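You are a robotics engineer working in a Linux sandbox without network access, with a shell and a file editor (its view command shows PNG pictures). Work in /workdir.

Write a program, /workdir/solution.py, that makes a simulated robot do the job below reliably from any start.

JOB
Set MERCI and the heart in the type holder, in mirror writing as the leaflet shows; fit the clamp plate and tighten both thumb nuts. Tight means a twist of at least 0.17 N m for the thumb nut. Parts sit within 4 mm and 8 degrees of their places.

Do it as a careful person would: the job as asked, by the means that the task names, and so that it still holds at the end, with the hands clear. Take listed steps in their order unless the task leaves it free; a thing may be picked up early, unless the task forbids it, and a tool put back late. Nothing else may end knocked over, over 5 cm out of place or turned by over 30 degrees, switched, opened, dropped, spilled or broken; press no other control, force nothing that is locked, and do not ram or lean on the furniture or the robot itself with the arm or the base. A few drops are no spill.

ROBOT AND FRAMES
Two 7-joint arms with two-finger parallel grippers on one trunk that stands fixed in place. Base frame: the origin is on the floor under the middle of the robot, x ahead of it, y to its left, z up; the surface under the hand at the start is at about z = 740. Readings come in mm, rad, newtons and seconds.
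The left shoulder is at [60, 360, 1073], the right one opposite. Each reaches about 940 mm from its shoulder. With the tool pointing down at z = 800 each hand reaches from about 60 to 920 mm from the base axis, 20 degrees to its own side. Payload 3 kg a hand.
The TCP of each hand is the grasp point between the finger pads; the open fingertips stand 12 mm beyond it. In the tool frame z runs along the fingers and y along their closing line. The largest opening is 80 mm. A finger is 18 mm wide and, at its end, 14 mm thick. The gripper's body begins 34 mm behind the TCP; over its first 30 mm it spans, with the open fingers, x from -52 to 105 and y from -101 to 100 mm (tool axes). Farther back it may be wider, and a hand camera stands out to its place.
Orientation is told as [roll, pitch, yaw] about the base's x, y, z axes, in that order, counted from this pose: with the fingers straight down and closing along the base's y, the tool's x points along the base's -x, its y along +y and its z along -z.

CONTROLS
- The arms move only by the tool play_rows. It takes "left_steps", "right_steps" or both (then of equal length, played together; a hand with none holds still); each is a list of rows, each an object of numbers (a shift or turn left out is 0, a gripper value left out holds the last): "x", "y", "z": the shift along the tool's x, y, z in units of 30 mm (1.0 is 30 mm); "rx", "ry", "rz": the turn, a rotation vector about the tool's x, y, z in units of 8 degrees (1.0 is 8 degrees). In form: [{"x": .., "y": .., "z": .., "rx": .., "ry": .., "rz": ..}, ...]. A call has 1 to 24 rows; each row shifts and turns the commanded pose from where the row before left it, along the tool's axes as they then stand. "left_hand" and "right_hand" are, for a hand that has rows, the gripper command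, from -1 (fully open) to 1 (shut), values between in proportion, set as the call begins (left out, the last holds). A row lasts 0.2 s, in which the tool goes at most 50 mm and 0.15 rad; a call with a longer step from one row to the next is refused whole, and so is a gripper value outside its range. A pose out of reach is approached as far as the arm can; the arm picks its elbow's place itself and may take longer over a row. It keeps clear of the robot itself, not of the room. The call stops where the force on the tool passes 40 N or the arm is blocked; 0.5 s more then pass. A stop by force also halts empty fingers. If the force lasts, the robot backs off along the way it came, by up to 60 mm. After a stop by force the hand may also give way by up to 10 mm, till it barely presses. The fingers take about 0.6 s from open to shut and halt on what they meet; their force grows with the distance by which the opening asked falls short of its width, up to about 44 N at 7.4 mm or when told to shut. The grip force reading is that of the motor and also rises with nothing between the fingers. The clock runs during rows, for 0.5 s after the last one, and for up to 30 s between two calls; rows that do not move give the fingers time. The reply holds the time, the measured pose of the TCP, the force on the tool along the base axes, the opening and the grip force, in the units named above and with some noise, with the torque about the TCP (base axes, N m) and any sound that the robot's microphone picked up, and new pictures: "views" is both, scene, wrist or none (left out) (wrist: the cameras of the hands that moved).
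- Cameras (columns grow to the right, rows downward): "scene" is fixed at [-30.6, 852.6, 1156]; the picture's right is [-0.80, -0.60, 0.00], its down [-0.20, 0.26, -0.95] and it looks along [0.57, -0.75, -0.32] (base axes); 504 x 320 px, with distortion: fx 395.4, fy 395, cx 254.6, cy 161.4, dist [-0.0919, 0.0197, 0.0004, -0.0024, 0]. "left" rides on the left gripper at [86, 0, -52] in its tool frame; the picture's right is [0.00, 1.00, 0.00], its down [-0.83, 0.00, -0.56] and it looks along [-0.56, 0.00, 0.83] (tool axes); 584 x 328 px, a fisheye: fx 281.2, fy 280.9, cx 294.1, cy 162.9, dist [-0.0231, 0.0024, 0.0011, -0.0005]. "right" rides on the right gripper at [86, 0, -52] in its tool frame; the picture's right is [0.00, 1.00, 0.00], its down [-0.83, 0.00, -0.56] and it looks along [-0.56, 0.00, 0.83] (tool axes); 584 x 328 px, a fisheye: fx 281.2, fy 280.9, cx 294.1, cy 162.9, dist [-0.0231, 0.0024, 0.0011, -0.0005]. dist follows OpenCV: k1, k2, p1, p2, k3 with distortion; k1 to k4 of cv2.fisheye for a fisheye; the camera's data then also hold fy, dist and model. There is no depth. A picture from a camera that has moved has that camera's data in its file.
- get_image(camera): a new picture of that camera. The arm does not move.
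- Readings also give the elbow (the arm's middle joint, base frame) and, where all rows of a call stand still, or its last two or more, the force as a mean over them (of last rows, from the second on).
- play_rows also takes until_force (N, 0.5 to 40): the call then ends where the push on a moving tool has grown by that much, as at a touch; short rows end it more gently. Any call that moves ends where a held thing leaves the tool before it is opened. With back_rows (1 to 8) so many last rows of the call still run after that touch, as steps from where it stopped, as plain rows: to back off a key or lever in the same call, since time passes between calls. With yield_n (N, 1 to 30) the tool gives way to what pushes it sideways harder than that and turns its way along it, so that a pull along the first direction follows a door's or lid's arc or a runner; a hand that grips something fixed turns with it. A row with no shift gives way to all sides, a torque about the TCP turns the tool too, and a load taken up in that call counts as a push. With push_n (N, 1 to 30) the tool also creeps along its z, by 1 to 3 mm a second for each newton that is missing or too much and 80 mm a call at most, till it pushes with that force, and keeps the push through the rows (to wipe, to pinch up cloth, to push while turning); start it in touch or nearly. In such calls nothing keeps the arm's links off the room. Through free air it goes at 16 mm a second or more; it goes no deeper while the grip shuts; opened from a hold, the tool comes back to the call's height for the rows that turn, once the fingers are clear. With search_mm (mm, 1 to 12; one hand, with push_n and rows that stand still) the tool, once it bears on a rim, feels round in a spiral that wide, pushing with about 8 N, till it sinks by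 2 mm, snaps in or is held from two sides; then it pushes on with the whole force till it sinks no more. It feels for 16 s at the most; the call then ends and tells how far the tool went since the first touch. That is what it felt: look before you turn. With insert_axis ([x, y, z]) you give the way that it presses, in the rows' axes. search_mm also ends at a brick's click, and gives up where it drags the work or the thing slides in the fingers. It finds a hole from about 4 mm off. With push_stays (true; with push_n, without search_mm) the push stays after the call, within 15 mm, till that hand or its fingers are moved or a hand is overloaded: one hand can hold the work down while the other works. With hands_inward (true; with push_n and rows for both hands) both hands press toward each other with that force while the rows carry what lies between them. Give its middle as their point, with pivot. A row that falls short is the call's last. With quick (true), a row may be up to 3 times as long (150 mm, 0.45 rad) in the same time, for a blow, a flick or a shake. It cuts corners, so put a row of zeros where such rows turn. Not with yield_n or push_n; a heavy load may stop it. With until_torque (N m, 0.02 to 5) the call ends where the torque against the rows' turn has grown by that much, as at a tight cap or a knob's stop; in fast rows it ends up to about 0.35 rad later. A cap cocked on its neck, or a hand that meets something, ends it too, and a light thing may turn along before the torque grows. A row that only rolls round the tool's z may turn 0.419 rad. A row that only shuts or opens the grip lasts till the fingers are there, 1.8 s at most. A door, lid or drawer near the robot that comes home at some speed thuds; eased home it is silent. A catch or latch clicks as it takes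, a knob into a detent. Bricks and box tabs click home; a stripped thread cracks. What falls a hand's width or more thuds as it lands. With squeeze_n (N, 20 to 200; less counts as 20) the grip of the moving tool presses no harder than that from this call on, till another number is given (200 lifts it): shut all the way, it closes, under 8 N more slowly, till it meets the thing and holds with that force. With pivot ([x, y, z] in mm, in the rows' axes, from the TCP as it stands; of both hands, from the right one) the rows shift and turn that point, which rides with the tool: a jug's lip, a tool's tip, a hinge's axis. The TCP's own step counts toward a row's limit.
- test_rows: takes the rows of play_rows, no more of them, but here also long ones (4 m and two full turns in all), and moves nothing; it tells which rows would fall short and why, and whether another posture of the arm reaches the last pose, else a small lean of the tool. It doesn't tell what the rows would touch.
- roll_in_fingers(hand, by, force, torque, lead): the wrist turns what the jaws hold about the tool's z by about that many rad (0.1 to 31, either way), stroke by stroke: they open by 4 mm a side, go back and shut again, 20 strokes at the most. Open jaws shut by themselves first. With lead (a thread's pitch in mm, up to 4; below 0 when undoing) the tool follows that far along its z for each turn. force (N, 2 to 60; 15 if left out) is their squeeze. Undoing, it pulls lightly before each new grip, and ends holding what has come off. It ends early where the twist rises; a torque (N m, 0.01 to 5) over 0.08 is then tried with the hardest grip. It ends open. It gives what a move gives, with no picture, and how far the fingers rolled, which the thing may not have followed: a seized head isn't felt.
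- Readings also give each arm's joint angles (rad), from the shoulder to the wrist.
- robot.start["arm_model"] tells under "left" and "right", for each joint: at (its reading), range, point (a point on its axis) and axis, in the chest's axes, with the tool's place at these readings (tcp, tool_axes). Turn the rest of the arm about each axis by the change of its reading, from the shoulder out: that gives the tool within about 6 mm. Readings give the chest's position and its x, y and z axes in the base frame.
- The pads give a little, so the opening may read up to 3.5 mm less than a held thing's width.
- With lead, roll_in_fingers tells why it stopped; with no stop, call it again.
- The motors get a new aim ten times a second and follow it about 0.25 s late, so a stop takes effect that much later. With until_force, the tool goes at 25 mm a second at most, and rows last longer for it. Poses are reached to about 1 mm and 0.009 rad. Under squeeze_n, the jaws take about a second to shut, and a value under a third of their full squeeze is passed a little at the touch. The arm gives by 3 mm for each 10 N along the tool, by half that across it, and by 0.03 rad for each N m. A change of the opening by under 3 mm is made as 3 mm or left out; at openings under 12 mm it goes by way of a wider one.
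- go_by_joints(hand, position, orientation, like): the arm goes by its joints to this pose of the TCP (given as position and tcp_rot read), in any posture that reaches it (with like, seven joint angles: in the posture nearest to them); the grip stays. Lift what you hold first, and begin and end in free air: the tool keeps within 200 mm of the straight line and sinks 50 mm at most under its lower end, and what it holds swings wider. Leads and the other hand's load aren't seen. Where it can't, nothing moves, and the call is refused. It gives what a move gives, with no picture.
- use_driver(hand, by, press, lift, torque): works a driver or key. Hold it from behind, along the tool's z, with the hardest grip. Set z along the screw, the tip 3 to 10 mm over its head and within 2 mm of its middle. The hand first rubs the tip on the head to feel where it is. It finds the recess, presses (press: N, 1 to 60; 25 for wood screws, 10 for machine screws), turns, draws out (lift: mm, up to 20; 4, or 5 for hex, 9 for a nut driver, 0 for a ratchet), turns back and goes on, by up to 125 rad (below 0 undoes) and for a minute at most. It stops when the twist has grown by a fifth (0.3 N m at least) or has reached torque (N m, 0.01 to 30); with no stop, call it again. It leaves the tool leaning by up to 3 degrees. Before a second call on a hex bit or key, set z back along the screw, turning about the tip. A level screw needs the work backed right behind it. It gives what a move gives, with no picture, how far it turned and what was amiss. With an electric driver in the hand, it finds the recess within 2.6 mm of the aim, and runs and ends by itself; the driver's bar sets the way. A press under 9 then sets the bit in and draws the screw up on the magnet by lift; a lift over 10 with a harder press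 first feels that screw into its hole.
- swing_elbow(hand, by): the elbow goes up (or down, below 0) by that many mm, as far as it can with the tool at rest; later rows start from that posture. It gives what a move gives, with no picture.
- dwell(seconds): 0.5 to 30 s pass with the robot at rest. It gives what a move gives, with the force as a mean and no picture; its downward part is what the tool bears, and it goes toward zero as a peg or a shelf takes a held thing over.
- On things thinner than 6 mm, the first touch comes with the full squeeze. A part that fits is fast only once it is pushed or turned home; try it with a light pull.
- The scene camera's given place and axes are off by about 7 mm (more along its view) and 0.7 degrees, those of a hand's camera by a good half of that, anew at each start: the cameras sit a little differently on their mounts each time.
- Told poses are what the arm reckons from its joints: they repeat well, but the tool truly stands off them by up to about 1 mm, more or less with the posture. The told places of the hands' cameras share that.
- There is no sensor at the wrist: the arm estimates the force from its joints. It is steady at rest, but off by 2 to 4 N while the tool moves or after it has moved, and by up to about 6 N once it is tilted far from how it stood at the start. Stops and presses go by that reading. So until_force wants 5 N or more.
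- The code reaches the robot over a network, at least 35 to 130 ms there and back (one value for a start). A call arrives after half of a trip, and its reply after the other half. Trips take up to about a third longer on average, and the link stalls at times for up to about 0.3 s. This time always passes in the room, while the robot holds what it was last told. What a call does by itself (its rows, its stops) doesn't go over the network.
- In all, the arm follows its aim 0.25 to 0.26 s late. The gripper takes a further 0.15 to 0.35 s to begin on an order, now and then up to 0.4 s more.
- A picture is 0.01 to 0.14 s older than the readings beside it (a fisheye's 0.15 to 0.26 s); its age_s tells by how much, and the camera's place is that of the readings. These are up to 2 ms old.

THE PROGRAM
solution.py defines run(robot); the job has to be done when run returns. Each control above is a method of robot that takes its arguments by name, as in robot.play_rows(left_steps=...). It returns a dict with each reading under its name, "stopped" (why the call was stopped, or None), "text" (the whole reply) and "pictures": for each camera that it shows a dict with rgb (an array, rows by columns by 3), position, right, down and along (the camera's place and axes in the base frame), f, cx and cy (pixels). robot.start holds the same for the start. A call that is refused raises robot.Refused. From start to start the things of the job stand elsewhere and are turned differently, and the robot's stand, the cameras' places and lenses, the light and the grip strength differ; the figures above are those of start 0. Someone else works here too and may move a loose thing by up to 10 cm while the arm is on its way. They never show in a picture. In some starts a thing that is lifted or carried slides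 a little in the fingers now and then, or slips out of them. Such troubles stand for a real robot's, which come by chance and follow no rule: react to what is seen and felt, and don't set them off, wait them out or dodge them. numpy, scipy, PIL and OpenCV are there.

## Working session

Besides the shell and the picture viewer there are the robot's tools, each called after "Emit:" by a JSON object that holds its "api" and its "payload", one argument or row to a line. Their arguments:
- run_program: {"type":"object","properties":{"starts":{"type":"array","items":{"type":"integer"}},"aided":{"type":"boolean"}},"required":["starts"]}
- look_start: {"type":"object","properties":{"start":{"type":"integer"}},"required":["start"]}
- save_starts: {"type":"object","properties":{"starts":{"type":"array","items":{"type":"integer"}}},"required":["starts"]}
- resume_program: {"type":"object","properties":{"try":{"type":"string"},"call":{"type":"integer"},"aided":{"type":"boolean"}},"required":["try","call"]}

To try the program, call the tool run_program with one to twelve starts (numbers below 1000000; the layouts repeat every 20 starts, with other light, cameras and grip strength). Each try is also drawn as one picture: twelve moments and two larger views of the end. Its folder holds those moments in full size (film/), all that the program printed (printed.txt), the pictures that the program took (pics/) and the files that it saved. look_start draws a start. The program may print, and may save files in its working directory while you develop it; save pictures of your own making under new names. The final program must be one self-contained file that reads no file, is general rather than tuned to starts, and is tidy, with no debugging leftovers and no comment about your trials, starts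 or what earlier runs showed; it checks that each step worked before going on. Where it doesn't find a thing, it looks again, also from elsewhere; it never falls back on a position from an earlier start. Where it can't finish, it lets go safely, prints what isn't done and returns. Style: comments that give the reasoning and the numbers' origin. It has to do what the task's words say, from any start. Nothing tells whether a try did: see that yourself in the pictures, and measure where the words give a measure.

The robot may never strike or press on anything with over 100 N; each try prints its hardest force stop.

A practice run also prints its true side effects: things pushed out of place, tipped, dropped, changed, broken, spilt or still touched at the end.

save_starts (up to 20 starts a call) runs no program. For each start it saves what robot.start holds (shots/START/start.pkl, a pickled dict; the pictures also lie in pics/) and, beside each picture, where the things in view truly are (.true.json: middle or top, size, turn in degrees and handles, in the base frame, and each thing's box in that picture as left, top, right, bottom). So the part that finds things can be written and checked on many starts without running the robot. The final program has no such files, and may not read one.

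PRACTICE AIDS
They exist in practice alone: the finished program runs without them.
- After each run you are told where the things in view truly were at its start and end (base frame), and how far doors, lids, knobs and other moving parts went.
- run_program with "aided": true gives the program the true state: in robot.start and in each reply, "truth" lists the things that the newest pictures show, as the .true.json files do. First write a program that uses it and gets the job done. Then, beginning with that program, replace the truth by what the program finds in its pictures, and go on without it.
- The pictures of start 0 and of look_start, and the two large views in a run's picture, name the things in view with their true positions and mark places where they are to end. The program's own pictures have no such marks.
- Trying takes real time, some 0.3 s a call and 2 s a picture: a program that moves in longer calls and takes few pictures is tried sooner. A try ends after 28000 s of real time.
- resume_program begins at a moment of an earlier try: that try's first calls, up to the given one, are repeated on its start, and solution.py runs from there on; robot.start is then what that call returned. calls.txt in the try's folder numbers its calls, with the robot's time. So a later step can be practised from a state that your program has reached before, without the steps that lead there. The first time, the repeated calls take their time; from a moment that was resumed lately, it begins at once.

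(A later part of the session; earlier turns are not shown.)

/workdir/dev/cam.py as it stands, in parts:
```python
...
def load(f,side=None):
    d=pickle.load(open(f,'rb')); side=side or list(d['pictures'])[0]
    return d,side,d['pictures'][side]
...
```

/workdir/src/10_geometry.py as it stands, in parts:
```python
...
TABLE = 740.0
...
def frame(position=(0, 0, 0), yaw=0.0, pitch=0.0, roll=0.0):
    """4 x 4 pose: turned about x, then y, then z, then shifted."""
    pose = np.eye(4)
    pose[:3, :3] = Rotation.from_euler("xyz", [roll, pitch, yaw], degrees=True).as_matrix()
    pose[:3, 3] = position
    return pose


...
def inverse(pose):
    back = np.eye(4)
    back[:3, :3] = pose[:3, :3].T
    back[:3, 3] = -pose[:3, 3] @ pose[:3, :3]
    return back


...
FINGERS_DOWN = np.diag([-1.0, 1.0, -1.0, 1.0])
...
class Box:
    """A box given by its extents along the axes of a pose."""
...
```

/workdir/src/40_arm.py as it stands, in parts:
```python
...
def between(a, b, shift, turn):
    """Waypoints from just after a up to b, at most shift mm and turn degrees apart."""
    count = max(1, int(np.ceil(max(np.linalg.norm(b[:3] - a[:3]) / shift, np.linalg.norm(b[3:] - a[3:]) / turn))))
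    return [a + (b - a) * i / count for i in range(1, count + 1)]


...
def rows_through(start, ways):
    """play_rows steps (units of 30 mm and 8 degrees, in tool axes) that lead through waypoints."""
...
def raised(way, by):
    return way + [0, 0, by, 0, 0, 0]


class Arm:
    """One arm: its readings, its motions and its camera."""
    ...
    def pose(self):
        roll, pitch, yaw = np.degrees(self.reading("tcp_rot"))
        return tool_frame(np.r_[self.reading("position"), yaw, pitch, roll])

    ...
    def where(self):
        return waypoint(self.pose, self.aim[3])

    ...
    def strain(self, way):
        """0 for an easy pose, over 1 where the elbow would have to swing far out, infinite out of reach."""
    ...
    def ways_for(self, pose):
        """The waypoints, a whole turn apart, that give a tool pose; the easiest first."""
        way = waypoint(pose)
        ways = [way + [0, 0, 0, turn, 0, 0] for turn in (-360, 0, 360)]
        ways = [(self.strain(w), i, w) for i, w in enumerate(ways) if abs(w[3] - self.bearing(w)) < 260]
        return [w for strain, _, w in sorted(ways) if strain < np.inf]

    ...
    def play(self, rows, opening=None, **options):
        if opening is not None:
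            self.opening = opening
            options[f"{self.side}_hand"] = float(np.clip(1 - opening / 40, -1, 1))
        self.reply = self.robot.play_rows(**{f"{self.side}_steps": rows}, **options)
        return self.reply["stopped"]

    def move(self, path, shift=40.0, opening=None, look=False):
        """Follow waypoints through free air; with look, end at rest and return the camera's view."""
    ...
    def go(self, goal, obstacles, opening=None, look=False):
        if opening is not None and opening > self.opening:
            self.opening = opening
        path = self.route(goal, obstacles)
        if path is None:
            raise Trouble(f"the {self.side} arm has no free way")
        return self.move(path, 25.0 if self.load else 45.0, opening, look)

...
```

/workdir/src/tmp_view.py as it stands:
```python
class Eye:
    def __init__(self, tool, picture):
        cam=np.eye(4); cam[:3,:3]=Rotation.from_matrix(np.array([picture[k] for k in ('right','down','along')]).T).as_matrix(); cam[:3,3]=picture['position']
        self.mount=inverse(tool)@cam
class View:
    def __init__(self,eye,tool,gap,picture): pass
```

```bash
cd /workdir; cat dev/cam.py; cat dev/layouts.py; cat dev/t2.py; python dev/layouts.py | head -120
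```

```text
import numpy as np, cv2, pickle, glob
from scipy.spatial.transform import Rotation as Rot
from base import *
class Cam:
    def __init__(s,p,e=np.zeros(6)):
        s.p=p; s.rgb=p['rgb']
        A=np.array([p['right'],p['down'],p['along']]).T
        u,_,vt=np.linalg.svd(A); s.A0=u@vt; s.c0=np.array(p['position'],float)
        s.f=np.array([p['f'],p['fy']]); s.k=np.array(p['dist']); s.c=np.array([p['cx'],p['cy']]); s.set(e)
    def set(s,e):
        s.A=s.A0@Rot.from_rotvec(e[3:6]).as_matrix(); s.pos=s.c0+s.A0@e[:3]
        s.f=np.array([s.p['f'],s.p['fy']])*(1+(e[6] if len(e)>6 else 0))
        s.c=np.array([s.p['cx'],s.p['cy']])+(e[7:9] if len(e)>7 else 0)
        s.k=np.array(s.p['dist'])+(np.array([e[9],0,0,0]) if len(e)>9 else 0)
    def proj(s,X):
        q=(np.asarray(X,float)-s.pos)@s.A
        r=np.hypot(q[...,0],q[...,1])+1e-12; t=np.arctan2(r,q[...,2]); t2=t*t
        d=t*(1+t2*(s.k[0]+t2*(s.k[1]+t2*(s.k[2]+t2*s.k[3]))))
        return q[...,:2]*(d/r)[...,None]*s.f+s.c
    def ray(s,uv):
        m=(np.asarray(uv,float)-s.c)/s.f; d=np.linalg.norm(m,axis=-1)+1e-12; t=d.copy()
        for _ in range(6):
            t2=t*t; t=d/(1+t2*(s.k[0]+t2*(s.k[1]+t2*(s.k[2]+t2*s.k[3]))))
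        v=np.concatenate([m*(np.sin(t)/d)[...,None],np.cos(t)[...,None]],-1)
        return v@s.A.T
    def onz(s,uv,z):
        v=s.ray(uv); return s.pos+v*((z-s.pos[2])/v[...,2])[...,None]
    def ortho(s,o,ex,ey,w,h,res):
        a=np.arange(-w/2,w/2+1e-6,res); b=np.arange(h/2,-h/2-1e-6,-res)
        X=np.array(o)+a[None,:,None]*np.array(ex)+b[:,None,None]*np.array(ey)
        uv=s.proj(X).astype(np.float32)
        return cv2.remap(s.rgb,uv[...,0],uv[...,1],cv2.INTER_CUBIC)
def load(f,side=None):
    d=pickle.load(open(f,'rb')); side=side or list(d['pictures'])[0]
    return d,side,d['pictures'][side]
def grid(im,w,h,res,st=10,name=''):
    im=np.ascontiguousarray(im[:,:,::-1])
    for x in np.arange(-(w//2//st)*st,w/2,st):
        c=int(round((x+w/2)/res)); cv2.line(im,(c,0),(c,8),(0,0,255),1); cv2.putText(im,'%d'%x,(c-8,20),0,0.35,(0,0,255))
    for y in np.arange(-(h//2//st)*st,h/2,st):
        c=int(round((h/2-y)/res)); cv2.line(im,(0,c),(8,c),(0,0,255),1); cv2.putText(im,'%d'%y,(10,c+4),0,0.35,(0,0,255))
    cv2.putText(im,name,(im.shape[1]-70,im.shape[0]-5),0,0.5,(0,0,255))
    return im
def sheet(T,cols,f='pics/m1.png'):
    h=max(i.shape[0] for i in T); w=max(i.shape[1] for i in T); rows=(len(T)+cols-1)//cols
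    M=np.zeros((rows*h,cols*w,3),np.uint8)
    for k,i in enumerate(T): M[k//cols*h:k//cols*h+i.shape[0],k%cols*w:k%cols*w+i.shape[1]]=i
    cv2.imwrite(f,M)
import json,pickle
for s in range(20):
    th={}
    for c in ('scene','left','right'):
        for t in json.load(open(f'shots/{s}/pics/000_{c}.true.json'))['things']:
            th[(t['name'],tuple(t['centre']))]=t
    d=pickle.load(open(f'shots/{s}/start.pkl','rb'))
    print('== start',s,'L',d['left_position'],'R',d['right_position'],'scene',d['pictures']['scene']['position'],'chest',d['chest position'])
    for k in sorted(th):
        t=th[k]
        print('   ',t['name'],t['centre'],t['size'],t['yaw'],t['tilt'],t['foot_top_z'],{a:b for a,b in t.items() if a not in('name','centre','size','yaw','tilt','foot_top_z','box')} or '')
import sys; sys.path.insert(0,'dev')
from cam import *
e=np.load('dev/e1_right.npy'); el=np.load('dev/e1_left.npy')
T=[]
A=Rz(rad(-77)); 
for n in ('p0','p1','p3','p4'):
    c=Cam(load(f'runs/004_start1/{n}.pkl')[2],e)
    im=c.ortho([595,-258,759],A[:,0],A[:,1],190,64,0.2); im=(255*(im/255.)**0.6).astype(np.uint8)
    T.append(grid(im,190,64,0.2,name=n))
A=Rz(rad(10)); O=np.array([553,-62,760.])+A@[1,1.6,0]
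for n,y in (('h7',-23.75),('h7',0),('h7',12.5),('h4',12.5)):
    c=Cam(load(f'runs/004_start1/{n}.pkl')[2],e)
    T.append(grid(c.ortho(O+y*A[:,1],A[:,0],[0,0,1],190,50,0.2),190,50,0.2,5,name=n+' %d'%y))
sheet(T,2)
T=[]
c=Cam(load(f'runs/004_start1/g0.pkl')[2],el); d=load(f'runs/004_start1/g0.pkl')[0]
P=np.array(d['right_position'])
T.append(grid(c.ortho(P,[-1,0,0],[0,0,1],240,300,0.25)[:700],240,300,0.25))
c=Cam(load(f'runs/004_start1/g1.pkl')[2],el); d=load(f'runs/004_start1/g1.pkl')[0]
P=np.array(d['right_position'])
T.append(grid(c.ortho(P,[-1,0,0],[0,0,1],240,300,0.25)[:700],240,300,0.25))
for n,S,y in (('sI1',[383,284,755],3),('sE1',[400,152,755],-31),('sH1',[465,426,755],-38)):
    pass
sheet(T,2,'pics/m2.png')
T=[]
for n,S,y,w in (('I',[383,284,0],-177,11),('H',[465,426,0],-38,21),('C',[352,106,0],37,16),('E',[400,152,0],-31,12),('M',[687,282,0],74,19)):
    A=Rz(rad(y))
    for k in range(3):
        c=Cam(load(f'runs/004_start1/s{n}{k}.pkl')[2],el)
        T.append(grid(c.ortho(np.array(S)+[0,0,768.5],A[:,0],A[:,1],32,32,0.1),32,32,0.1,5,name=n))
    c=Cam(load(f'runs/004_start1/s{n}1.pkl')[2],el)
    sg=np.sign((c.pos-S)@A[:,0])
    T.append(grid(c.ortho(np.array(S)+[0,0,755]+sg*w/2*A[:,0],A[:,1],[0,0,1],32,32,0.1),32,32,0.1,5,name=n))
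    c=Cam(load(f'runs/004_start1/s{n}2.pkl')[2],el)
    sg=np.sign((c.pos-S)@A[:,1])
    T.append(grid(c.ortho(np.array(S)+[0,0,755]+sg*9*A[:,1],A[:,0],[0,0,1],32,32,0.1),32,32,0.1,5,name=n))
sheet(T,5,'pics/m3.png')
== start 0 L [460.8, 461.0, 1069.8] R [480.0, -70.8, 993.5] scene [ -30.6  852.6 1156. ] chest [-0.1, -0.0, 1072.8]
    clamp plate [399.0, -195.0, 756.0] [168.0, 40.0, 5.0] -93.0 0 [754.0, 759.0] 
    clamp rest [369.0, -194.0, 747.0] [190.0, 120.0, 14.0] -93.0 0 [740.0, 754.0] 
    heart stamp [608.0, 388.0, 754.0] [21.0, 24.0, 29.0] -32.0 0 [740.0, 769.0] 
    leaflet [715.0, 33.0, 873.0] [420.0, 193.0, 265.0] -85.0 0 [740.0, 1005.0] 
    letter a stamp [424.0, 311.0, 760.0] [18.0, 24.0, 29.0] -90.0 0 [746.0, 775.0] 
    letter c stamp [374.0, 367.0, 748.0] [16.0, 24.0, 29.0] -144.0 90 [740.0, 755.0] 
    letter e stamp [569.0, 151.0, 754.0] [12.0, 24.0, 29.0] 7.0 0 [740.0, 769.0] 
    letter i stamp [516.0, 157.0, 745.0] [11.0, 24.0, 29.0] 161.0 90 [740.0, 751.0] 
    letter l stamp [486.0, 259.0, 760.0] [10.0, 24.0, 29.0] -90.0 0 [746.0, 775.0] 
    letter m stamp [357.0, 241.0, 754.0] [19.0, 24.0, 29.0] -110.0 0 [740.0, 769.0] 
    letter r stamp [326.0, 371.0, 754.0] [14.0, 24.0, 29.0] 9.0 0 [740.0, 769.0] 
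    small flower [368.0, 593.0, 758.0] [33.0, 34.0, 7.0] -56.0 0 [754.0, 761.0] 
    small flower [434.0, 627.0, 758.0] [33.0, 34.0, 7.0] -22.0 0 [754.0, 761.0] 
    thumb nut [465.0, -220.0, 746.0] [25.0, 24.0, 11.0] -122.0 0 [740.0, 751.0] 
    thumb nut [560.0, 4.0, 746.0] [25.0, 24.0, 11.0] -81.0 0 [740.0, 751.0] 
    type holder [425.0, 50.0, 757.0] [172.0, 149.0, 35.0] 175.0 0 [740.0, 775.0] 
== start 1 L [523.3, 367.2, 992.5] R [622.4, -173.8, 1022.1] scene [  85.5 -597.3 1421.4] chest [0.0, 0.2, 1072.9]
    clamp plate [595.0, -258.0, 756.0] [168.0, 40.0, 5.0] -77.0 0 [754.0, 759.0] 
    clamp rest [566.0, -265.0, 747.0] [190.0, 120.0, 14.0] -77.0 0 [740.0, 754.0] 
    heart stamp [465.0, 426.0, 754.0] [21.0, 24.0, 29.0] -38.0 0 [740.0, 769.0] 
    leaflet [785.0, -104.0, 873.0] [420.0, 193.0, 265.0] -82.0 0 [740.0, 1005.0] 
    letter a stamp [474.0, 261.0, 760.0] [18.0, 24.0, 29.0] -90.0 0 [746.0, 775.0] 
    letter c stamp [352.0, 106.0, 754.0] [16.0, 24.0, 29.0] 37.0 0 [740.0, 769.0] 
    letter e stamp [400.0, 152.0, 754.0] [12.0, 24.0, 29.0] -31.0 0 [740.0, 769.0] 
    letter i stamp [383.0, 284.0, 754.0] [11.0, 24.0, 29.0] -177.0 0 [740.0, 769.0] 
    letter l stamp [536.0, 209.0, 760.0] [10.0, 24.0, 29.0] -90.0 0 [746.0, 775.0] 
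    letter m stamp [687.0, 282.0, 754.0] [19.0, 24.0, 29.0] 74.0 0 [740.0, 769.0] 
    letter r stamp [714.0, 151.0, 754.0] [14.0, 24.0, 29.0] -150.0 0 [740.0, 769.0] 
    small flower [417.0, 543.0, 758.0] [33.0, 34.0, 7.0] -56.0 0 [754.0, 761.0] 
    thumb nut [408.0, -244.0, 746.0] [25.0, 24.0, 11.0] -163.0 0 [740.0, 751.0] 
    thumb nut [408.0, -134.0, 746.0] [25.0, 24.0, 11.0] -173.0 0 [740.0, 751.0] 
    type board [505.0, 235.0, 743.0] [215.0, 120.0, 6.0] -90.0 0 [740.0, 746.0] 
    type holder [544.0, -11.0, 757.0] [172.0, 149.0, 35.0] 10.0 0 [740.0, 775.0] 
== start 2 L [657.9, 202.5, 1081.7] R [565.7, -211.7, 1086.6] scene [ 240.5   30.  1753.3] chest [-0.1, 0.1, 1073.0]
    clamp plate [596.0, -409.0, 756.0] [168.0, 40.0, 5.0] -73.0 0 [754.0, 759.0] 
    clamp rest [568.0, -418.0, 747.0] [190.0, 120.0, 14.0] -73.0 0 [740.0, 754.0] 
    heart stamp [467.0, 122.0, 754.0] [21.0, 24.0, 29.0] -144.0 0 [740.0, 769.0] 
    letter a stamp [574.0, 111.0, 760.0] [18.0, 24.0, 29.0] -90.0 0 [746.0, 775.0] 
    letter c stamp [658.0, 11.0, 760.0] [16.0, 24.0, 29.0] -149.0 0 [746.0, 775.0] 
    letter e stamp [719.0, 6.0, 754.0] [12.0, 24.0, 29.0] 48.0 0 [740.0, 769.0] 
    letter i stamp [649.0, 94.0, 760.0] [11.0, 24.0, 29.0] 76.0 0 [746.0, 775.0] 
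    letter l stamp [636.0, 59.0, 760.0] [10.0, 24.0, 29.0] -90.0 0 [746.0, 775.0] 
    letter m stamp [594.0, 264.0, 754.0] [19.0, 24.0, 29.0] 9.0 0 [740.0, 769.0] 
    letter r stamp [498.0, 52.0, 754.0] [14.0, 24.0, 29.0] 101.0 0 [740.0, 769.0] 
    small flower [518.0, 393.0, 758.0] [33.0, 34.0, 7.0] -56.0 0 [754.0, 761.0] 
    small flower [584.0, 426.0, 758.0] [33.0, 34.0, 7.0] -22.0 0 [754.0, 761.0] 
    thumb nut [658.0, -272.0, 746.0] [25.0, 24.0, 11.0] -179.0 0 [740.0, 751.0] 
    thumb nut [743.0, -392.0, 746.0] [25.0, 24.0, 11.0] 124.0 0 [740.0, 751.0] 
    type board [605.0, 85.0, 743.0] [215.0, 120.0, 6.0] -90.0 0 [740.0, 746.0] 
    type holder [589.0, -143.0, 757.0] [172.0, 149.0, 35.0] -173.0 0 [740.0, 775.0] 
== start 3 L [505.9, 264.2, 1073.5] R [605.3, -232.1, 990.7] scene [ 219.2  571.2 1419.3] chest [0.1, -0.0, 1073.0]
    clamp plate [443.0, -375.0, 756.0] [168.0, 40.0, 5.0] -62.0 0 [754.0, 759.0] 
    clamp rest [417.0, -389.0, 747.0] [190.0, 120.0, 14.0] -62.0 0 [740.0, 754.0] 
    heart stamp [259.0, 64.0, 754.0] [21.0, 24.0, 29.0] 110.0 0 [740.0, 769.0] 
    leaflet [688.0, -85.0, 873.0] [420.0, 193.0, 265.0] -94.0 0 [740.0, 1005.0] 
    letter a stamp [360.0, 136.0, 760.0] [18.0, 24.0, 29.0] -90.0 0 [746.0, 775.0] 
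    letter c stamp [498.0, 34.0, 754.0] [16.0, 24.0, 29.0] 109.0 0 [740.0, 769.0] 
    letter e stamp [413.0, 264.0, 754.0] [12.0, 24.0, 29.0] 143.0 0 [740.0, 769.0] 
    letter i stamp [492.0, 75.0, 754.0] [11.0, 24.0, 29.0] 69.0 0 [740.0, 769.0] 
    letter l stamp [423.0, 84.0, 760.0] [10.0, 24.0, 29.0] -90.0 0 [746.0, 775.0] 
    letter m stamp [524.0, 154.0, 754.0] [19.0, 24.0, 29.0] 59.0 0 [740.0, 769.0] 
    letter r stamp [420.0, 146.0, 760.0] [14.0, 24.0, 29.0] 124.0 0 [746.0, 775.0] 
    small flower [384.0, 477.0, 758.0] [33.0, 34.0, 7.0] -22.0 0 [754.0, 761.0] 
    thumb nut [289.0, -84.0, 746.0] [25.0, 24.0, 11.0] -166.0 0 [740.0, 751.0] 
    thumb nut [353.0, -39.0, 746.0] [25.0, 24.0, 11.0] 102.0 0 [740.0, 751.0] 
    type board [391.0, 110.0, 743.0] [215.0, 120.0, 6.0] -90.0 0 [740.0, 746.0] 
    type holder [477.0, -137.0, 757.0] [172.0, 149.0, 35.0] -95.0 0 [740.0, 775.0] 
== start 4 L [534.0, 420.1, 979.9] R [406.1, -58.4, 1083.6] scene [ 164.4 -519.1 1574.3] chest [0.0, -0.1, 1073.1]
    clamp plate [386.0, -218.0, 756.0] [168.0, 40.0, 5.0] -92.0 0 [754.0, 759.0] 
    heart stamp [563.0, 159.0, 754.0] [21.0, 24.0, 29.0] -125.0 0 [740.0, 769.0] 
    letter a stamp [424.0, 311.0, 760.0] [18.0, 24.0, 29.0] -90.0 0 [746.0, 775.0] 
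    letter c stamp [325.0, 255.0, 754.0] [16.0, 24.0, 29.0] 89.0 0 [740.0, 769.0] 
    letter e stamp [340.0, 10.0, 754.0] [12.0, 24.0, 29.0] 136.0 0 [740.0, 769.0] 
    letter i stamp [338.0, 53.0, 754.0] [11.0, 24.0, 29.0] -115.0 0 [740.0, 769.0] 
    letter l stamp [486.0, 259.0, 760.0] [10.0, 24.0, 29.0] -90.0 0 [746.0, 775.0] 
    letter m stamp [357.0, 431.0, 754.0] [19.0, 24.0, 29.0] -18.0 0 [740.0, 769.0] 
    letter r stamp [319.0, 191.0, 754.0] [14.0, 24.0, 29.0] 171.0 0 [740.0, 769.0] 
    small flower [368.0, 593.0, 758.0] [33.0, 34.0, 7.0] -56.0 0 [754.0, 761.0] 
    small flower [434.0, 627.0, 758.0] [33.0, 34.0, 7.0] -22.0 0 [754.0, 761.0] 
    small peg board [400.0, 660.0, 750.0] [188.0, 122.0, 20.0] -90.0 0 [740.0, 760.0] 
    thumb nut [301.0, -133.0, 751.0] [25.0, 24.0, 11.0] -47.0 0 [746.0, 757.0] 
    thumb nut [495.0, -158.0, 746.0] [25.0, 24.0, 11.0] -166.0 0 [740.0, 751.0] 
    type board [455.0, 285.0, 743.0] [215.0, 120.0, 6.0] -90.0 0 [740.0, 746.0] 
    type holder [463.0, 32.0, 757.0] [172.0, 149.0, 35.0] -92.0 0 [740.0, 775.0] 
== start 5 L [523.4, 117.3, 1034.0] R [549.4, -334.8, 1074.4] scene [  30.7 -758.4 1238.1] chest [0.1, -0.1, 1073.0]
    clamp plate [706.0, -389.0, 756.0] [168.0, 40.0, 5.0] -105.0 0 [754.0, 759.0] 
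    clamp rest [677.0, -382.0, 747.0] [190.0, 120.0, 14.0] -105.0 0 [740.0, 754.0] 
    heart stamp [603.0, 193.0, 760.0] [21.0, 24.0, 29.0] -64.0 0 [746.0, 775.0] 
    letter a stamp [551.0, 115.0, 760.0] [18.0, 24.0, 29.0] -91.0 0 [746.0, 775.0] 
    letter c stamp [790.0, 149.0, 754.0] [16.0, 24.0, 29.0] 145.0 0 [740.0, 769.0] 
    letter e stamp [654.0, 3.0, 757.0] [12.0, 24.0, 29.0] -107.0 18 [740.0, 775.0] 
    letter i stamp [618.0, 246.0, 754.0] [11.0, 24.0, 29.0] 142.0 0 [740.0, 769.0] 
    letter l stamp [613.0, 62.0, 760.0] [10.0, 24.0, 29.0] -91.0 0 [746.0, 775.0] 
    letter m stamp [480.0, 188.0, 754.0] [19.0, 24.0, 29.0] -56.0 0 [740.0, 769.0] 
    letter r stamp [511.0, -88.0, 754.0] [14.0, 24.0, 29.0] 77.0 0 [740.0, 769.0] 
    small flower [517.0, 393.0, 758.0] [33.0, 34.0, 7.0] -56.0 0 [754.0, 761.0] 
    small flower [584.0, 427.0, 758.0] [33.0, 34.0, 7.0] -22.0 0 [754.0, 761.0] 
    thumb nut [544.0, -260.0, 746.0] [25.0, 24.0, 11.0] 38.0 0 [740.0, 751.0] 
    thumb nut [621.0, -449.0, 751.0] [25.0, 24.0, 11.0] -80.0 0 [746.0, 757.0] 
    type board [582.0, 88.0, 743.0] [215.0, 120.0, 6.0] -91.0 0 [740.0, 746.0] 
    type holder [637.0, -139.0, 757.0] [172.0, 149.0, 35.0] -3.0 0 [740.0, 775.0] 
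== start 6 L [579.3, 372.2, 1001.2] R [650.2, -225.9, 1035.6] scene [  69.8 -715.  1486.6] chest [0.1, -0.1, 1072.9]
    clamp plate [513.0, -375.0, 756.0] [168.0, 40.0, 5.0] -67.0 0 [754.0, 759.0] 
    heart stamp [409.0, 118.0, 760.0] [21.0, 24.0, 29.0] -112.0 0 [746.0, 775.0] 
    leaflet [740.0, -149.0, 873.0] [420.0, 193.0, 265.0] -84.0 0 [740.0, 1005.0] 
    letter c stamp [335.0, 89.0, 754.0] [16.0, 24.0, 29.0] 18.0 0 [740.0, 769.0] 
    letter e stamp [583.0, -11.0, 754.0] [12.0, 24.0, 29.0] 120.0 0 [740.0, 769.0] 
    letter i stamp [299.0, 159.0, 754.0] [11.0, 24.0, 29.0] 60.0 0 [740.0, 769.0] 
    letter m stamp [554.0, 299.0, 754.0] [19.0, 24.0, 29.0] 119.0 0 [740.0, 769.0] 
    letter r stamp [491.0, 227.0, 760.0] [14.0, 24.0, 29.0] 101.0 0 [746.0, 775.0] 
    small flower [367.0, 509.0, 758.0] [33.0, 34.0, 7.0] -73.0 0 [754.0, 761.0] 
    small flower [368.0, 443.0, 758.0] [33.0, 34.0, 7.0] -56.0 0 [754.0, 761.0] 
    small flower [434.0, 477.0, 758.0] [33.0, 34.0, 7.0] -22.0 0 [754.0, 761.0] 
    small flower [434.0, 542.0, 758.0] [33.0, 34.0, 7.0] -39.0 0 [754.0, 761.0] 
    small peg board [400.0, 510.0, 750.0] [188.0, 122.0, 20.0] -90.0 0 [740.0, 760.0] 
    thumb nut [355.0, -280.0, 746.0] [25.0, 24.0, 11.0] 128.0 0 [740.0, 751.0] 
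    thumb nut [562.0, -240.0, 746.0] [25.0, 24.0, 11.0] 1.0 0 [740.0, 751.0] 
    type holder [412.0, -98.0, 757.0] [172.0, 149.0, 35.0] -108.0 0 [740.0, 775.0] 
== start 7 L [499.1, 195.8, 1016.8] R [458.4, -269.0, 1003.5] scene [ -31.1  -20.4 1713.5] chest [-0.0, 0.0, 1073.1]
```

```bash
cd /workdir; python -c "
import pickle
d=pickle.load(open('runs/006_start0/data.pkl','rb'))
for i,l in enumerate(d['log']): print(i,l['name'],l['side'],l['aim'].round(0))
for k,t in d['truth'].items(): print(k,t)
print(d['log'][3]['reply']['pictures']['left'].keys())
"
```

```text
0 start left [ 461.  461. 1070.   -0.    0.    0.]
1 start right [480. -71. 994.   0.   0.   0.]
2 survey0 left [ 430.  400. 1050.    0.   34.   -0.]
3 survey1 left [ 470.  400. 1060.    0.    5.    0.]
4 survey2 left [ 470.  130. 1060.    0.    5.    0.]
5 survey3 left [ 430.  130. 1050.    0.   34.   -0.]
6 finger40 left [ 430.  130. 1050.    0.   34.   -0.]
7 finger0 left [ 430.  130. 1050.    0.   34.   -0.]
8 survey0 right [ 430. -400. 1050.    0.   34.    0.]
9 survey1 right [ 470. -400. 1060.    0.    5.    0.]
10 survey2 right [ 470. -130. 1060.    0.    5.    0.]
11 survey3 right [ 430. -130. 1050.    0.   34.    0.]
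12 finger40 right [ 430. -130. 1050.    0.   34.    0.]
13 finger0 right [ 430. -130. 1050.    0.   34.    0.]
14 holder0 left [444.  90. 903. -35.  25.  -0.]
15 holder1 left [448. 122. 844.  50.  25.   0.]
16 holder2 left [414.  85. 865.  45.   0.  -0.]
17 holder3 left [415. 111. 847. -35.  -5.   0.]
18 holder4 left [ 439.  120.  865. -115.    0.    0.]
19 holder5 left [ 409.   72.  841. -125.   30.   -0.]
20 holder6 left [ 432.   99.  867. -205.   10.    0.]
21 heart stamp/top left [645. 390. 831.   3.  30.   0.]
22 heart stamp/pre left [618. 382. 825. -32.  -0.   0.]
23 letter i stamp/top left [550. 142. 813. -24.  30.  -0.]
24 letter i stamp/pre left [ 504.  161.  807. -199.    0.    0.]
25 letter i stamp/x-110 left [ 509.  150.  811. -134.   -0.    0.]
26 letter i stamp/x100 left [518. 166. 811.  76.   0.   0.]
27 letter i stamp/x-200 left [ 509.  164.  811. -224.    0.    0.]
28 letter c stamp/top left [411. 368. 817.   1.  30.   0.]
29 letter c stamp/pre left [ 364.  360.  811. -144.    0.    0.]
30 letter c stamp/x-110 left [ 371.  358.  815. -109.    0.   -0.]
31 letter c stamp/x100 left [372. 376. 815. 101.  -0.  -0.]
32 letter c stamp/x-200 left [ 365.  367.  815. -179.   -0.    0.]
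33 letter r stamp/top left [363. 373. 831.   2.  30.  -0.]
34 letter r stamp/pre left [ 353.  375.  882. -171.    0.    0.]
35 letter e stamp/top left [ 561.  115.  831. -102.   30.    0.]
36 letter e stamp/pre left [581. 153. 824.   7.   0.   0.]
37 letter m stamp/top left [391. 227. 831. -22.  30.   0.]
38 letter m stamp/pre left [ 353.  229.  824. -110.    0.    0.]
39 letter a stamp/top left [461. 306. 837.  -8.  30.  -0.]
40 letter a stamp/pre left [424. 299. 830. -90.  -0.  -0.]
41 letter l stamp/top left [522. 250. 837. -13.  30.  -0.]
42 letter l stamp/pre left [486. 247. 831. -90.   0.  -0.]
43 holder0 right [441. 115. 903.  51.  25.  -0.]
44 holder1 right [453.  84. 844. -34.  25.  -0.]
45 holder2 right [410. 110. 864. -29.   0.   0.]
46 holder3 right [419.  86. 847.  51.  -5.  -0.]
47 holder4 right [444.  84. 864. 131.  -0.   0.]
48 holder5 right [402. 123. 841. 141.  30.  -0.]
49 holder6 right [431. 103. 867. 221.  10.  -0.]
50 plate0 right [ 429. -181.  871.   26.   30.   -0.]
51 plate1 right [ 397. -179.  856.  -85.    0.    0.]
52 thumb nut[465.0, -220.0, 746.0]/top right [ 500. -209.  813.   19.   30.   -0.]
53 thumb nut[465.0, -220.0, 746.0]/pre right [ 472. -210.  806.   58.    0.   -0.]
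54 thumb nut[560.0, 4.0, 746.0]/top right [544.  37. 813. 116.  30.   0.]
55 thumb nut[560.0, 4.0, 746.0]/pre right [572.   6. 806.   9.   0.   0.]
type holder {'name': 'type holder', 'centre': [425.0, 50.0, 757.0], 'size': [172.0, 149.0, 35.0], 'yaw': 175.0, 'tilt': 0, 'foot_top_z': [740.0, 775.0]}
heart stamp {'name': 'heart stamp', 'centre': [608.0, 388.0, 754.0], 'size': [21.0, 24.0, 29.0], 'yaw': -32.0, 'tilt': 0, 'foot_top_z': [740.0, 769.0]}
letter i stamp {'name': 'letter i stamp', 'centre': [516.0, 157.0, 745.0], 'size': [11.0, 24.0, 29.0], 'yaw': 161.0, 'tilt': 90, 'foot_top_z': [740.0, 751.0]}
letter c stamp {'name': 'letter c stamp', 'centre': [374.0, 367.0, 748.0], 'size': [16.0, 24.0, 29.0], 'yaw': -144.0, 'tilt': 90, 'foot_top_z': [740.0, 755.0]}
letter r stamp {'name': 'letter r stamp', 'centre': [326.0, 371.0, 754.0], 'size': [14.0, 24.0, 29.0], 'yaw': 9.0, 'tilt': 0, 'foot_top_z': [740.0, 769.0]}
letter e stamp {'name': 'letter e stamp', 'centre': [569.0, 151.0, 754.0], 'size': [12.0, 24.0, 29.0], 'yaw': 7.0, 'tilt': 0, 'foot_top_z': [740.0, 769.0]}
letter m stamp {'name': 'letter m stamp', 'centre': [357.0, 241.0, 754.0], 'size': [19.0, 24.0, 29.0], 'yaw': -110.0, 'tilt': 0, 'foot_top_z': [740.0, 769.0]}
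clamp plate {'name': 'clamp plate', 'centre': [399.0, -195.0, 756.0], 'size': [168.0, 40.0, 5.0], 'yaw': -93.0, 'tilt': 0, 'foot_top_z': [754.0, 759.0]}
thumb nut[465.0, -220.0, 746.0] {'name': 'thumb nut', 'centre': [465.0, -220.0, 746.0], 'size': [25.0, 24.0, 11.0], 'yaw': -122.0, 'tilt': 0, 'foot_top_z': [740.0, 751.0]}
thumb nut[560.0, 4.0, 746.0] {'name': 'thumb nut', 'centre': [560.0, 4.0, 746.0], 'size': [25.0, 24.0, 11.0], 'yaw': -81.0, 'tilt': 0, 'foot_top_z': [740.0, 751.0]}
clamp rest {'name': 'clamp rest', 'centre': [369.0, -194.0, 747.0], 'size': [190.0, 120.0, 14.0], 'yaw': -93.0, 'tilt': 0, 'foot_top_z': [740.0, 754.0]}
leaflet {'name': 'leaflet', 'centre': [715.0, 33.0, 873.0], 'size': [420.0, 193.0, 265.0], 'yaw': -85.0, 'tilt': 0, 'foot_top_z': [740.0, 1005.0]}
letter a stamp {'name': 'letter a stamp', 'centre': [424.0, 311.0, 760.0], 'size': [18.0, 24.0, 29.0], 'yaw': -90.0, 'tilt': 0, 'foot_top_z': [746.0, 775.0]}
small flower[368.0, 593.0, 758.0] {'name': 'small flower', 'centre': [368.0, 593.0, 758.0], 'size': [33.0, 34.0, 7.0], 'yaw': -56.0, 'tilt': 0, 'foot_top_z': [754.0, 761.0]}
small flower[434.0, 627.0, 758.0] {'name': 'small flower', 'centre': [434.0, 627.0, 758.0], 'size': [33.0, 34.0, 7.0], 'yaw': -22.0, 'tilt': 0, 'foot_top_z': [754.0, 761.0]}
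letter l stamp {'name': 'letter l stamp', 'centre': [486.0, 259.0, 760.0], 'size': [10.0, 24.0, 29.0], 'yaw': -90.0, 'tilt': 0, 'foot_top_z': [746.0, 775.0]}
end knob {'name': 'end knob', 'centre': [428.0, -587.0, 755.0], 'size': [20.0, 19.0, 18.0], 'yaw': -90.0, 'tilt': 0, 'foot_top_z': [746.0, 764.0]}
small bead[428.0, -533.0, 754.0] {'name': 'small bead', 'centre': [428.0, -533.0, 754.0], 'size': [20.0, 19.0, 17.0], 'yaw': -90.0, 'tilt': 0, 'foot_top_z': [746.0, 763.0]}
cracked bead[482.0, -587.0, 757.0] {'name': 'cracked bead', 'centre': [482.0, -587.0, 757.0], 'size': [25.0, 24.0, 22.0], 'yaw': -90.0, 'tilt': 0, 'foot_top_z': [746.0, 768.0]}
small bead[428.0, -479.0, 754.0] {'name': 'small bead', 'centre': [428.0, -479.0, 754.0], 'size': [20.0, 19.0, 17.0], 'yaw': -90.0, 'tilt': 0, 'foot_top_z': [746.0, 763.0]}
small bead[482.0, -533.0, 754.0] {'name': 'small bead', 'centre': [482.0, -533.0, 754.0], 'size': [20.0, 19.0, 17.0], 'yaw': -90.0, 'tilt': 0, 'foot_top_z': [746.0, 763.0]}
bead peg board[455.0, -560.0, 747.0] {'name': 'bead peg board', 'centre': [455.0, -560.0, 747.0], 'size': [220.0, 110.0, 14.0], 'yaw': -90.0, 'tilt': 0, 'foot_top_z': [740.0, 754.0]}
new bead[428.0, -641.0, 757.0] {'name': 'new bead', 'centre': [428.0, -641.0, 757.0], 'size': [25.0, 24.0, 22.0], 'yaw': -90.0, 'tilt': 0, 'foot_top_z': [746.0, 768.0]}
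spacer bead[482.0, -479.0, 750.0] {'name': 'spacer bead', 'centre': [482.0, -479.0, 750.0], 'size': [18.0, 17.0, 9.0], 'yaw': -90.0, 'tilt': 0, 'foot_top_z': [746.0, 755.0]}
small flower[368.0, 659.0, 758.0] {'name': 'small flower', 'centre': [368.0, 659.0, 758.0], 'size': [33.0, 34.0, 7.0], 'yaw': -73.0, 'tilt': 0, 'foot_top_z': [754.0, 761.0]}
small peg board {'name': 'small peg board', 'centre': [400.0, 660.0, 750.0], 'size': [188.0, 122.0, 20.0], 'yaw': -90.0, 'tilt': 0, 'foot_top_z': [740.0, 760.0]}
small flower[434.0, 692.0, 758.0] {'name': 'small flower', 'centre': [434.0, 692.0, 758.0], 'size': [33.0, 34.0, 7.0], 'yaw': -39.0, 'tilt': 0, 'foot_top_z': [754.0, 761.0]}
type board {'name': 'type board', 'centre': [455.0, 285.0, 743.0], 'size': [215.0, 120.0, 6.0], 'yaw': -90.0, 'tilt': 0, 'foot_top_z': [740.0, 746.0]}
twine reel[860.0, 400.0, 770.0] {'name': 'twine reel', 'centre': [860.0, 400.0, 770.0], 'size': [72.0, 72.0, 60.0], 'yaw': -20.0, 'tilt': 0, 'foot_top_z': [740.0, 800.0]}
twine reel[870.0, 520.0, 770.0] {'name': 'twine reel', 'centre': [870.0, 520.0, 770.0], 'size': [72.0, 72.0, 60.0], 'yaw': -60.0, 'tilt': 0, 'foot_top_z': [740.0, 800.0]}
dict_keys(['position', 'right', 'down', 'along', 'f', 'cx', 'cy', 'fy', 'dist', 'model', 'age_s', 'rgb'])
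```

View /workdir/start0/pics/000_scene.png

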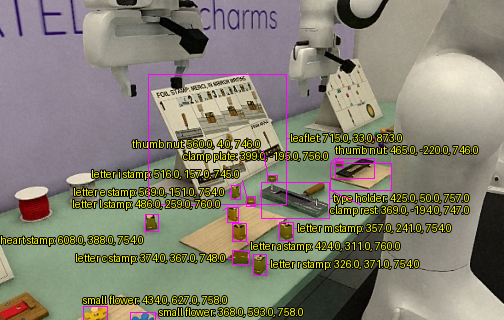

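```bash
cd /workdir; cat > dev/show.py <<'EOF'
import sys,pickle,cv2,numpy as np
d=pickle.load(open(sys.argv[1],'rb'))
idx=[int(a) for a in sys.argv[3:]]
cols=int(sys.argv[2])
T=[]
for i in idx:
    l=d['log'][i]; im=np.ascontiguousarray(l['reply']['pictures'][l['side']]['rgb'][:,:,::-1])
    cv2.putText(im,'%d %s'%(i,l['name'][:24]),(4,14),0,0.45,(0,0,255)); T.append(im)
h,w=T[0].shape[:2]; rows=(len(T)+cols-1)//cols
M=np.zeros((rows*h,cols*w,3),np.uint8)
for k,i in enumerate(T): M[k//cols*h:k//cols*h+h,k%cols*w:k%cols*w+w]=i
cv2.imwrite('pics/m1.png',M)
EOF
python dev/show.py runs/006_start0/data.pkl 3 3 4 9 10 14 15 16 17 21 22 23 24
```

```text
(no output)
```

View /workdir/pics/m1.png

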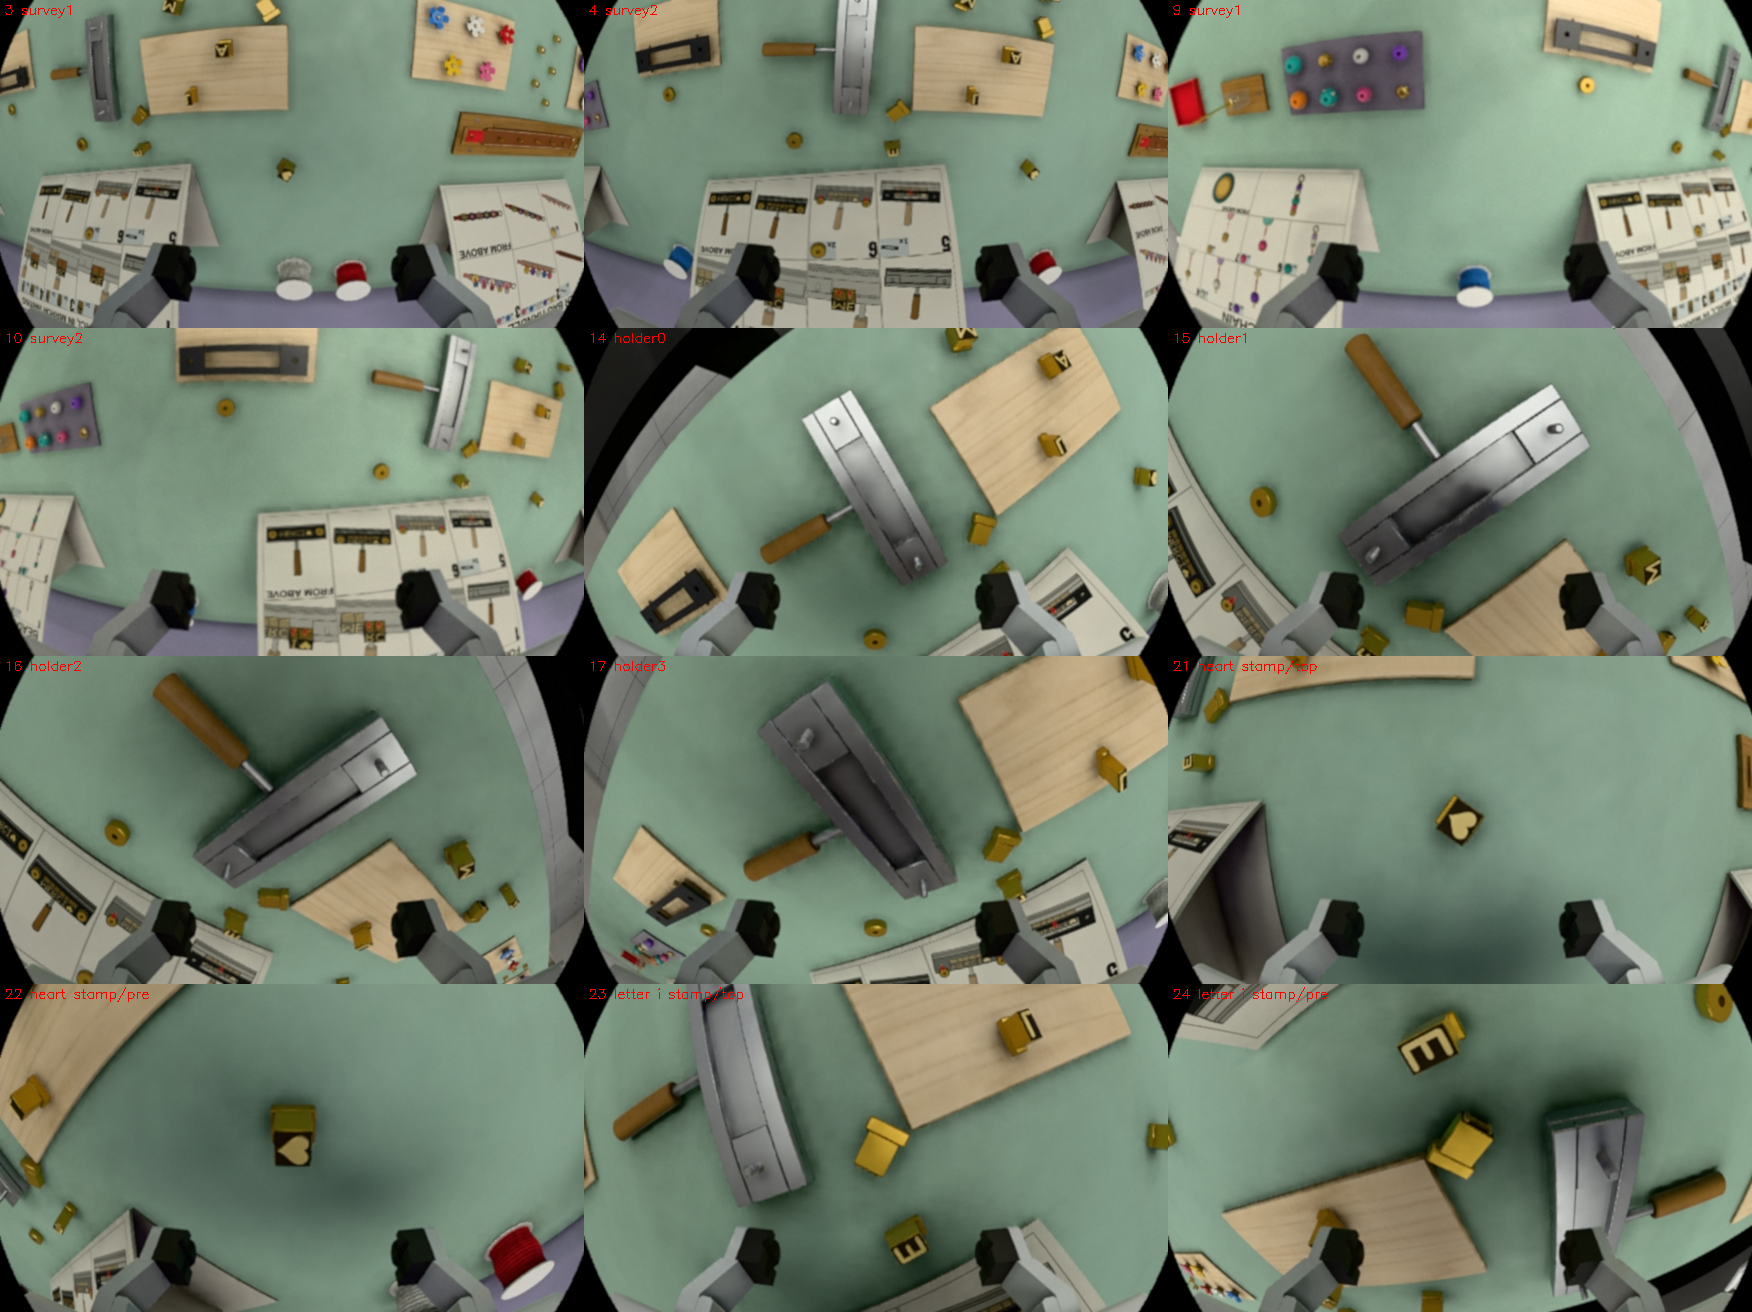

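```bash
cd /workdir; cat > src/ex_common.py <<'EOF'
import pickle,time
def press(A,goal,force=6,step=2.0,**o):
    ways=between(A.aim,goal,step,3)
    for f in range(0,len(ways),24):
        part=ways[f:f+24]
        st=A.play(rows_through(A.aim,part),until_force=force,**o)
        if st:
            A.aim=A.where; return st
        A.aim=part[-1]
    return None
def jaws(A,opening,**o):
    return A.play([{}],opening=opening,**o)
def truth(A,name=None,cam=None):
    r=A.robot.get_image(camera=cam or A.side)
    T=r.get('truth',[])
    return [t for t in T if name is None or name in t['name']]
def tp(t): return frame((*t['centre'][:2],t['foot_top_z'][0]),t['yaw'])
def st(A,tag=''):
    r=A.reply; s=A.side
    print('%-14s t=%.1f'%(tag,r['t']),np.round(A.where,1),'F',r[s+'_ft_force'],'M',r[s+'_moment'],'gap',r[s+'_finger_gap'],r[s+'_finger_force'],'|',r['stopped'])
def brief(T):
    for t in T: print('     ',t['name'],t['centre'],t['yaw'],t['tilt'],t['foot_top_z'])
WID=dict(m=19,e=12,r=14,c=15.5,i=11,h=21)
NAME=dict(m='letter m stamp',e='letter e stamp',r='letter r stamp',c='letter c stamp',i='letter i stamp',h='heart stamp')
FLAT=[Box((-2000,2000),(-2000,2000),(0,TABLE))]
EOF
cat > src/ex1.py <<'EOF'
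def run(robot):
    L,R=Arm(robot,'left'),Arm(robot,'right')
    for A in (L,R):
        A.move([np.r_[A.aim[:2],1070,0,0,0],np.array([400,A.sign*560,1060,0,0,0.])])
    P=dict(m=(357,431,-18),e=(340,10,136),r=(319,191,171),c=(325,255,89),i=(338,53,-115),h=(563,159,-125))
    H=frame((463,32,752),-92)@frame((0,-50.7,0))
    A=L; x=48
    for k,dy in zip('merci'+'h',(0,1.0,-1.0,2.0,0,0)):
        S=frame((*P[k][:2],740),P[k][2]); w=WID[k]
        off=min(0,w/2-9-0.5) if k not in 'mh' else 0
        gap=1.5 if k!='h' else 1.5
        xs=x-w/2-gap
        best=None
        for flip in (0,180):
            G=frame((off,0,25),flip)@FINGERS_DOWN
            for a in A.ways_for(S@G):
                for b in A.ways_for(H@frame((xs,dy,0))@G):
                    c=A.strain(a)+A.strain(b)+abs(a[3]-b[3])/400
                    if best is None or c<best[0]: best=(c,a,b,G)
        c,a,b,G=best
        print('==',k,np.round(a),np.round(b),round(c,2))
        A.load=[]
        A.go(raised(a,45),FLAT,opening=30)
        brief(truth(A,NAME[k]))
        A.move([a],10); st(A,'at')
        jaws(A,0); st(A,'grip')
        A.move([raised(a,50)],15); st(A,'lift')
        A.go(raised(b,45),FLAT); 
        T=truth(A); brief([t for t in T if t['name'] in (NAME[k],'type holder')])
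        A.move([raised(b,12)],10); A.move([A.aim]); st(A,'hover'); print('    in holder',np.round((inverse(H)@A.pose@inverse(G))[:3,3],2),'want',xs,dy)
        press(A,raised(b,-2)); st(A,'press'); print('    in holder',np.round((inverse(H)@A.pose@inverse(G))[:3,3],2))
        if A.where[2]>b[2]+3:
            A.play([{}]*3,push_n=10,search_mm=4); print(A.reply['text'][:600]); A.aim=A.where; st(A,'search'); print('    in holder',np.round((inverse(H)@A.pose@inverse(G))[:3,3],2))
        A.move([raised(A.aim,0.7)])
        press(A,A.aim+np.r_[H[:3,0]*(gap+1),0,0,0],step=1); st(A,'slide'); print('    in holder',np.round((inverse(H)@A.pose@inverse(G))[:3,3],2))
        jaws(A,30); A.move([raised(A.aim,50)],15)
        T=truth(A); brief([t for t in T if t['name'] in (NAME[k],'type holder')])
        x-=w
EOF
cat src/10_geometry.py src/tmp_view.py src/40_arm.py src/ex_common.py src/ex1.py > solution.py
```

```text
(no output)
```

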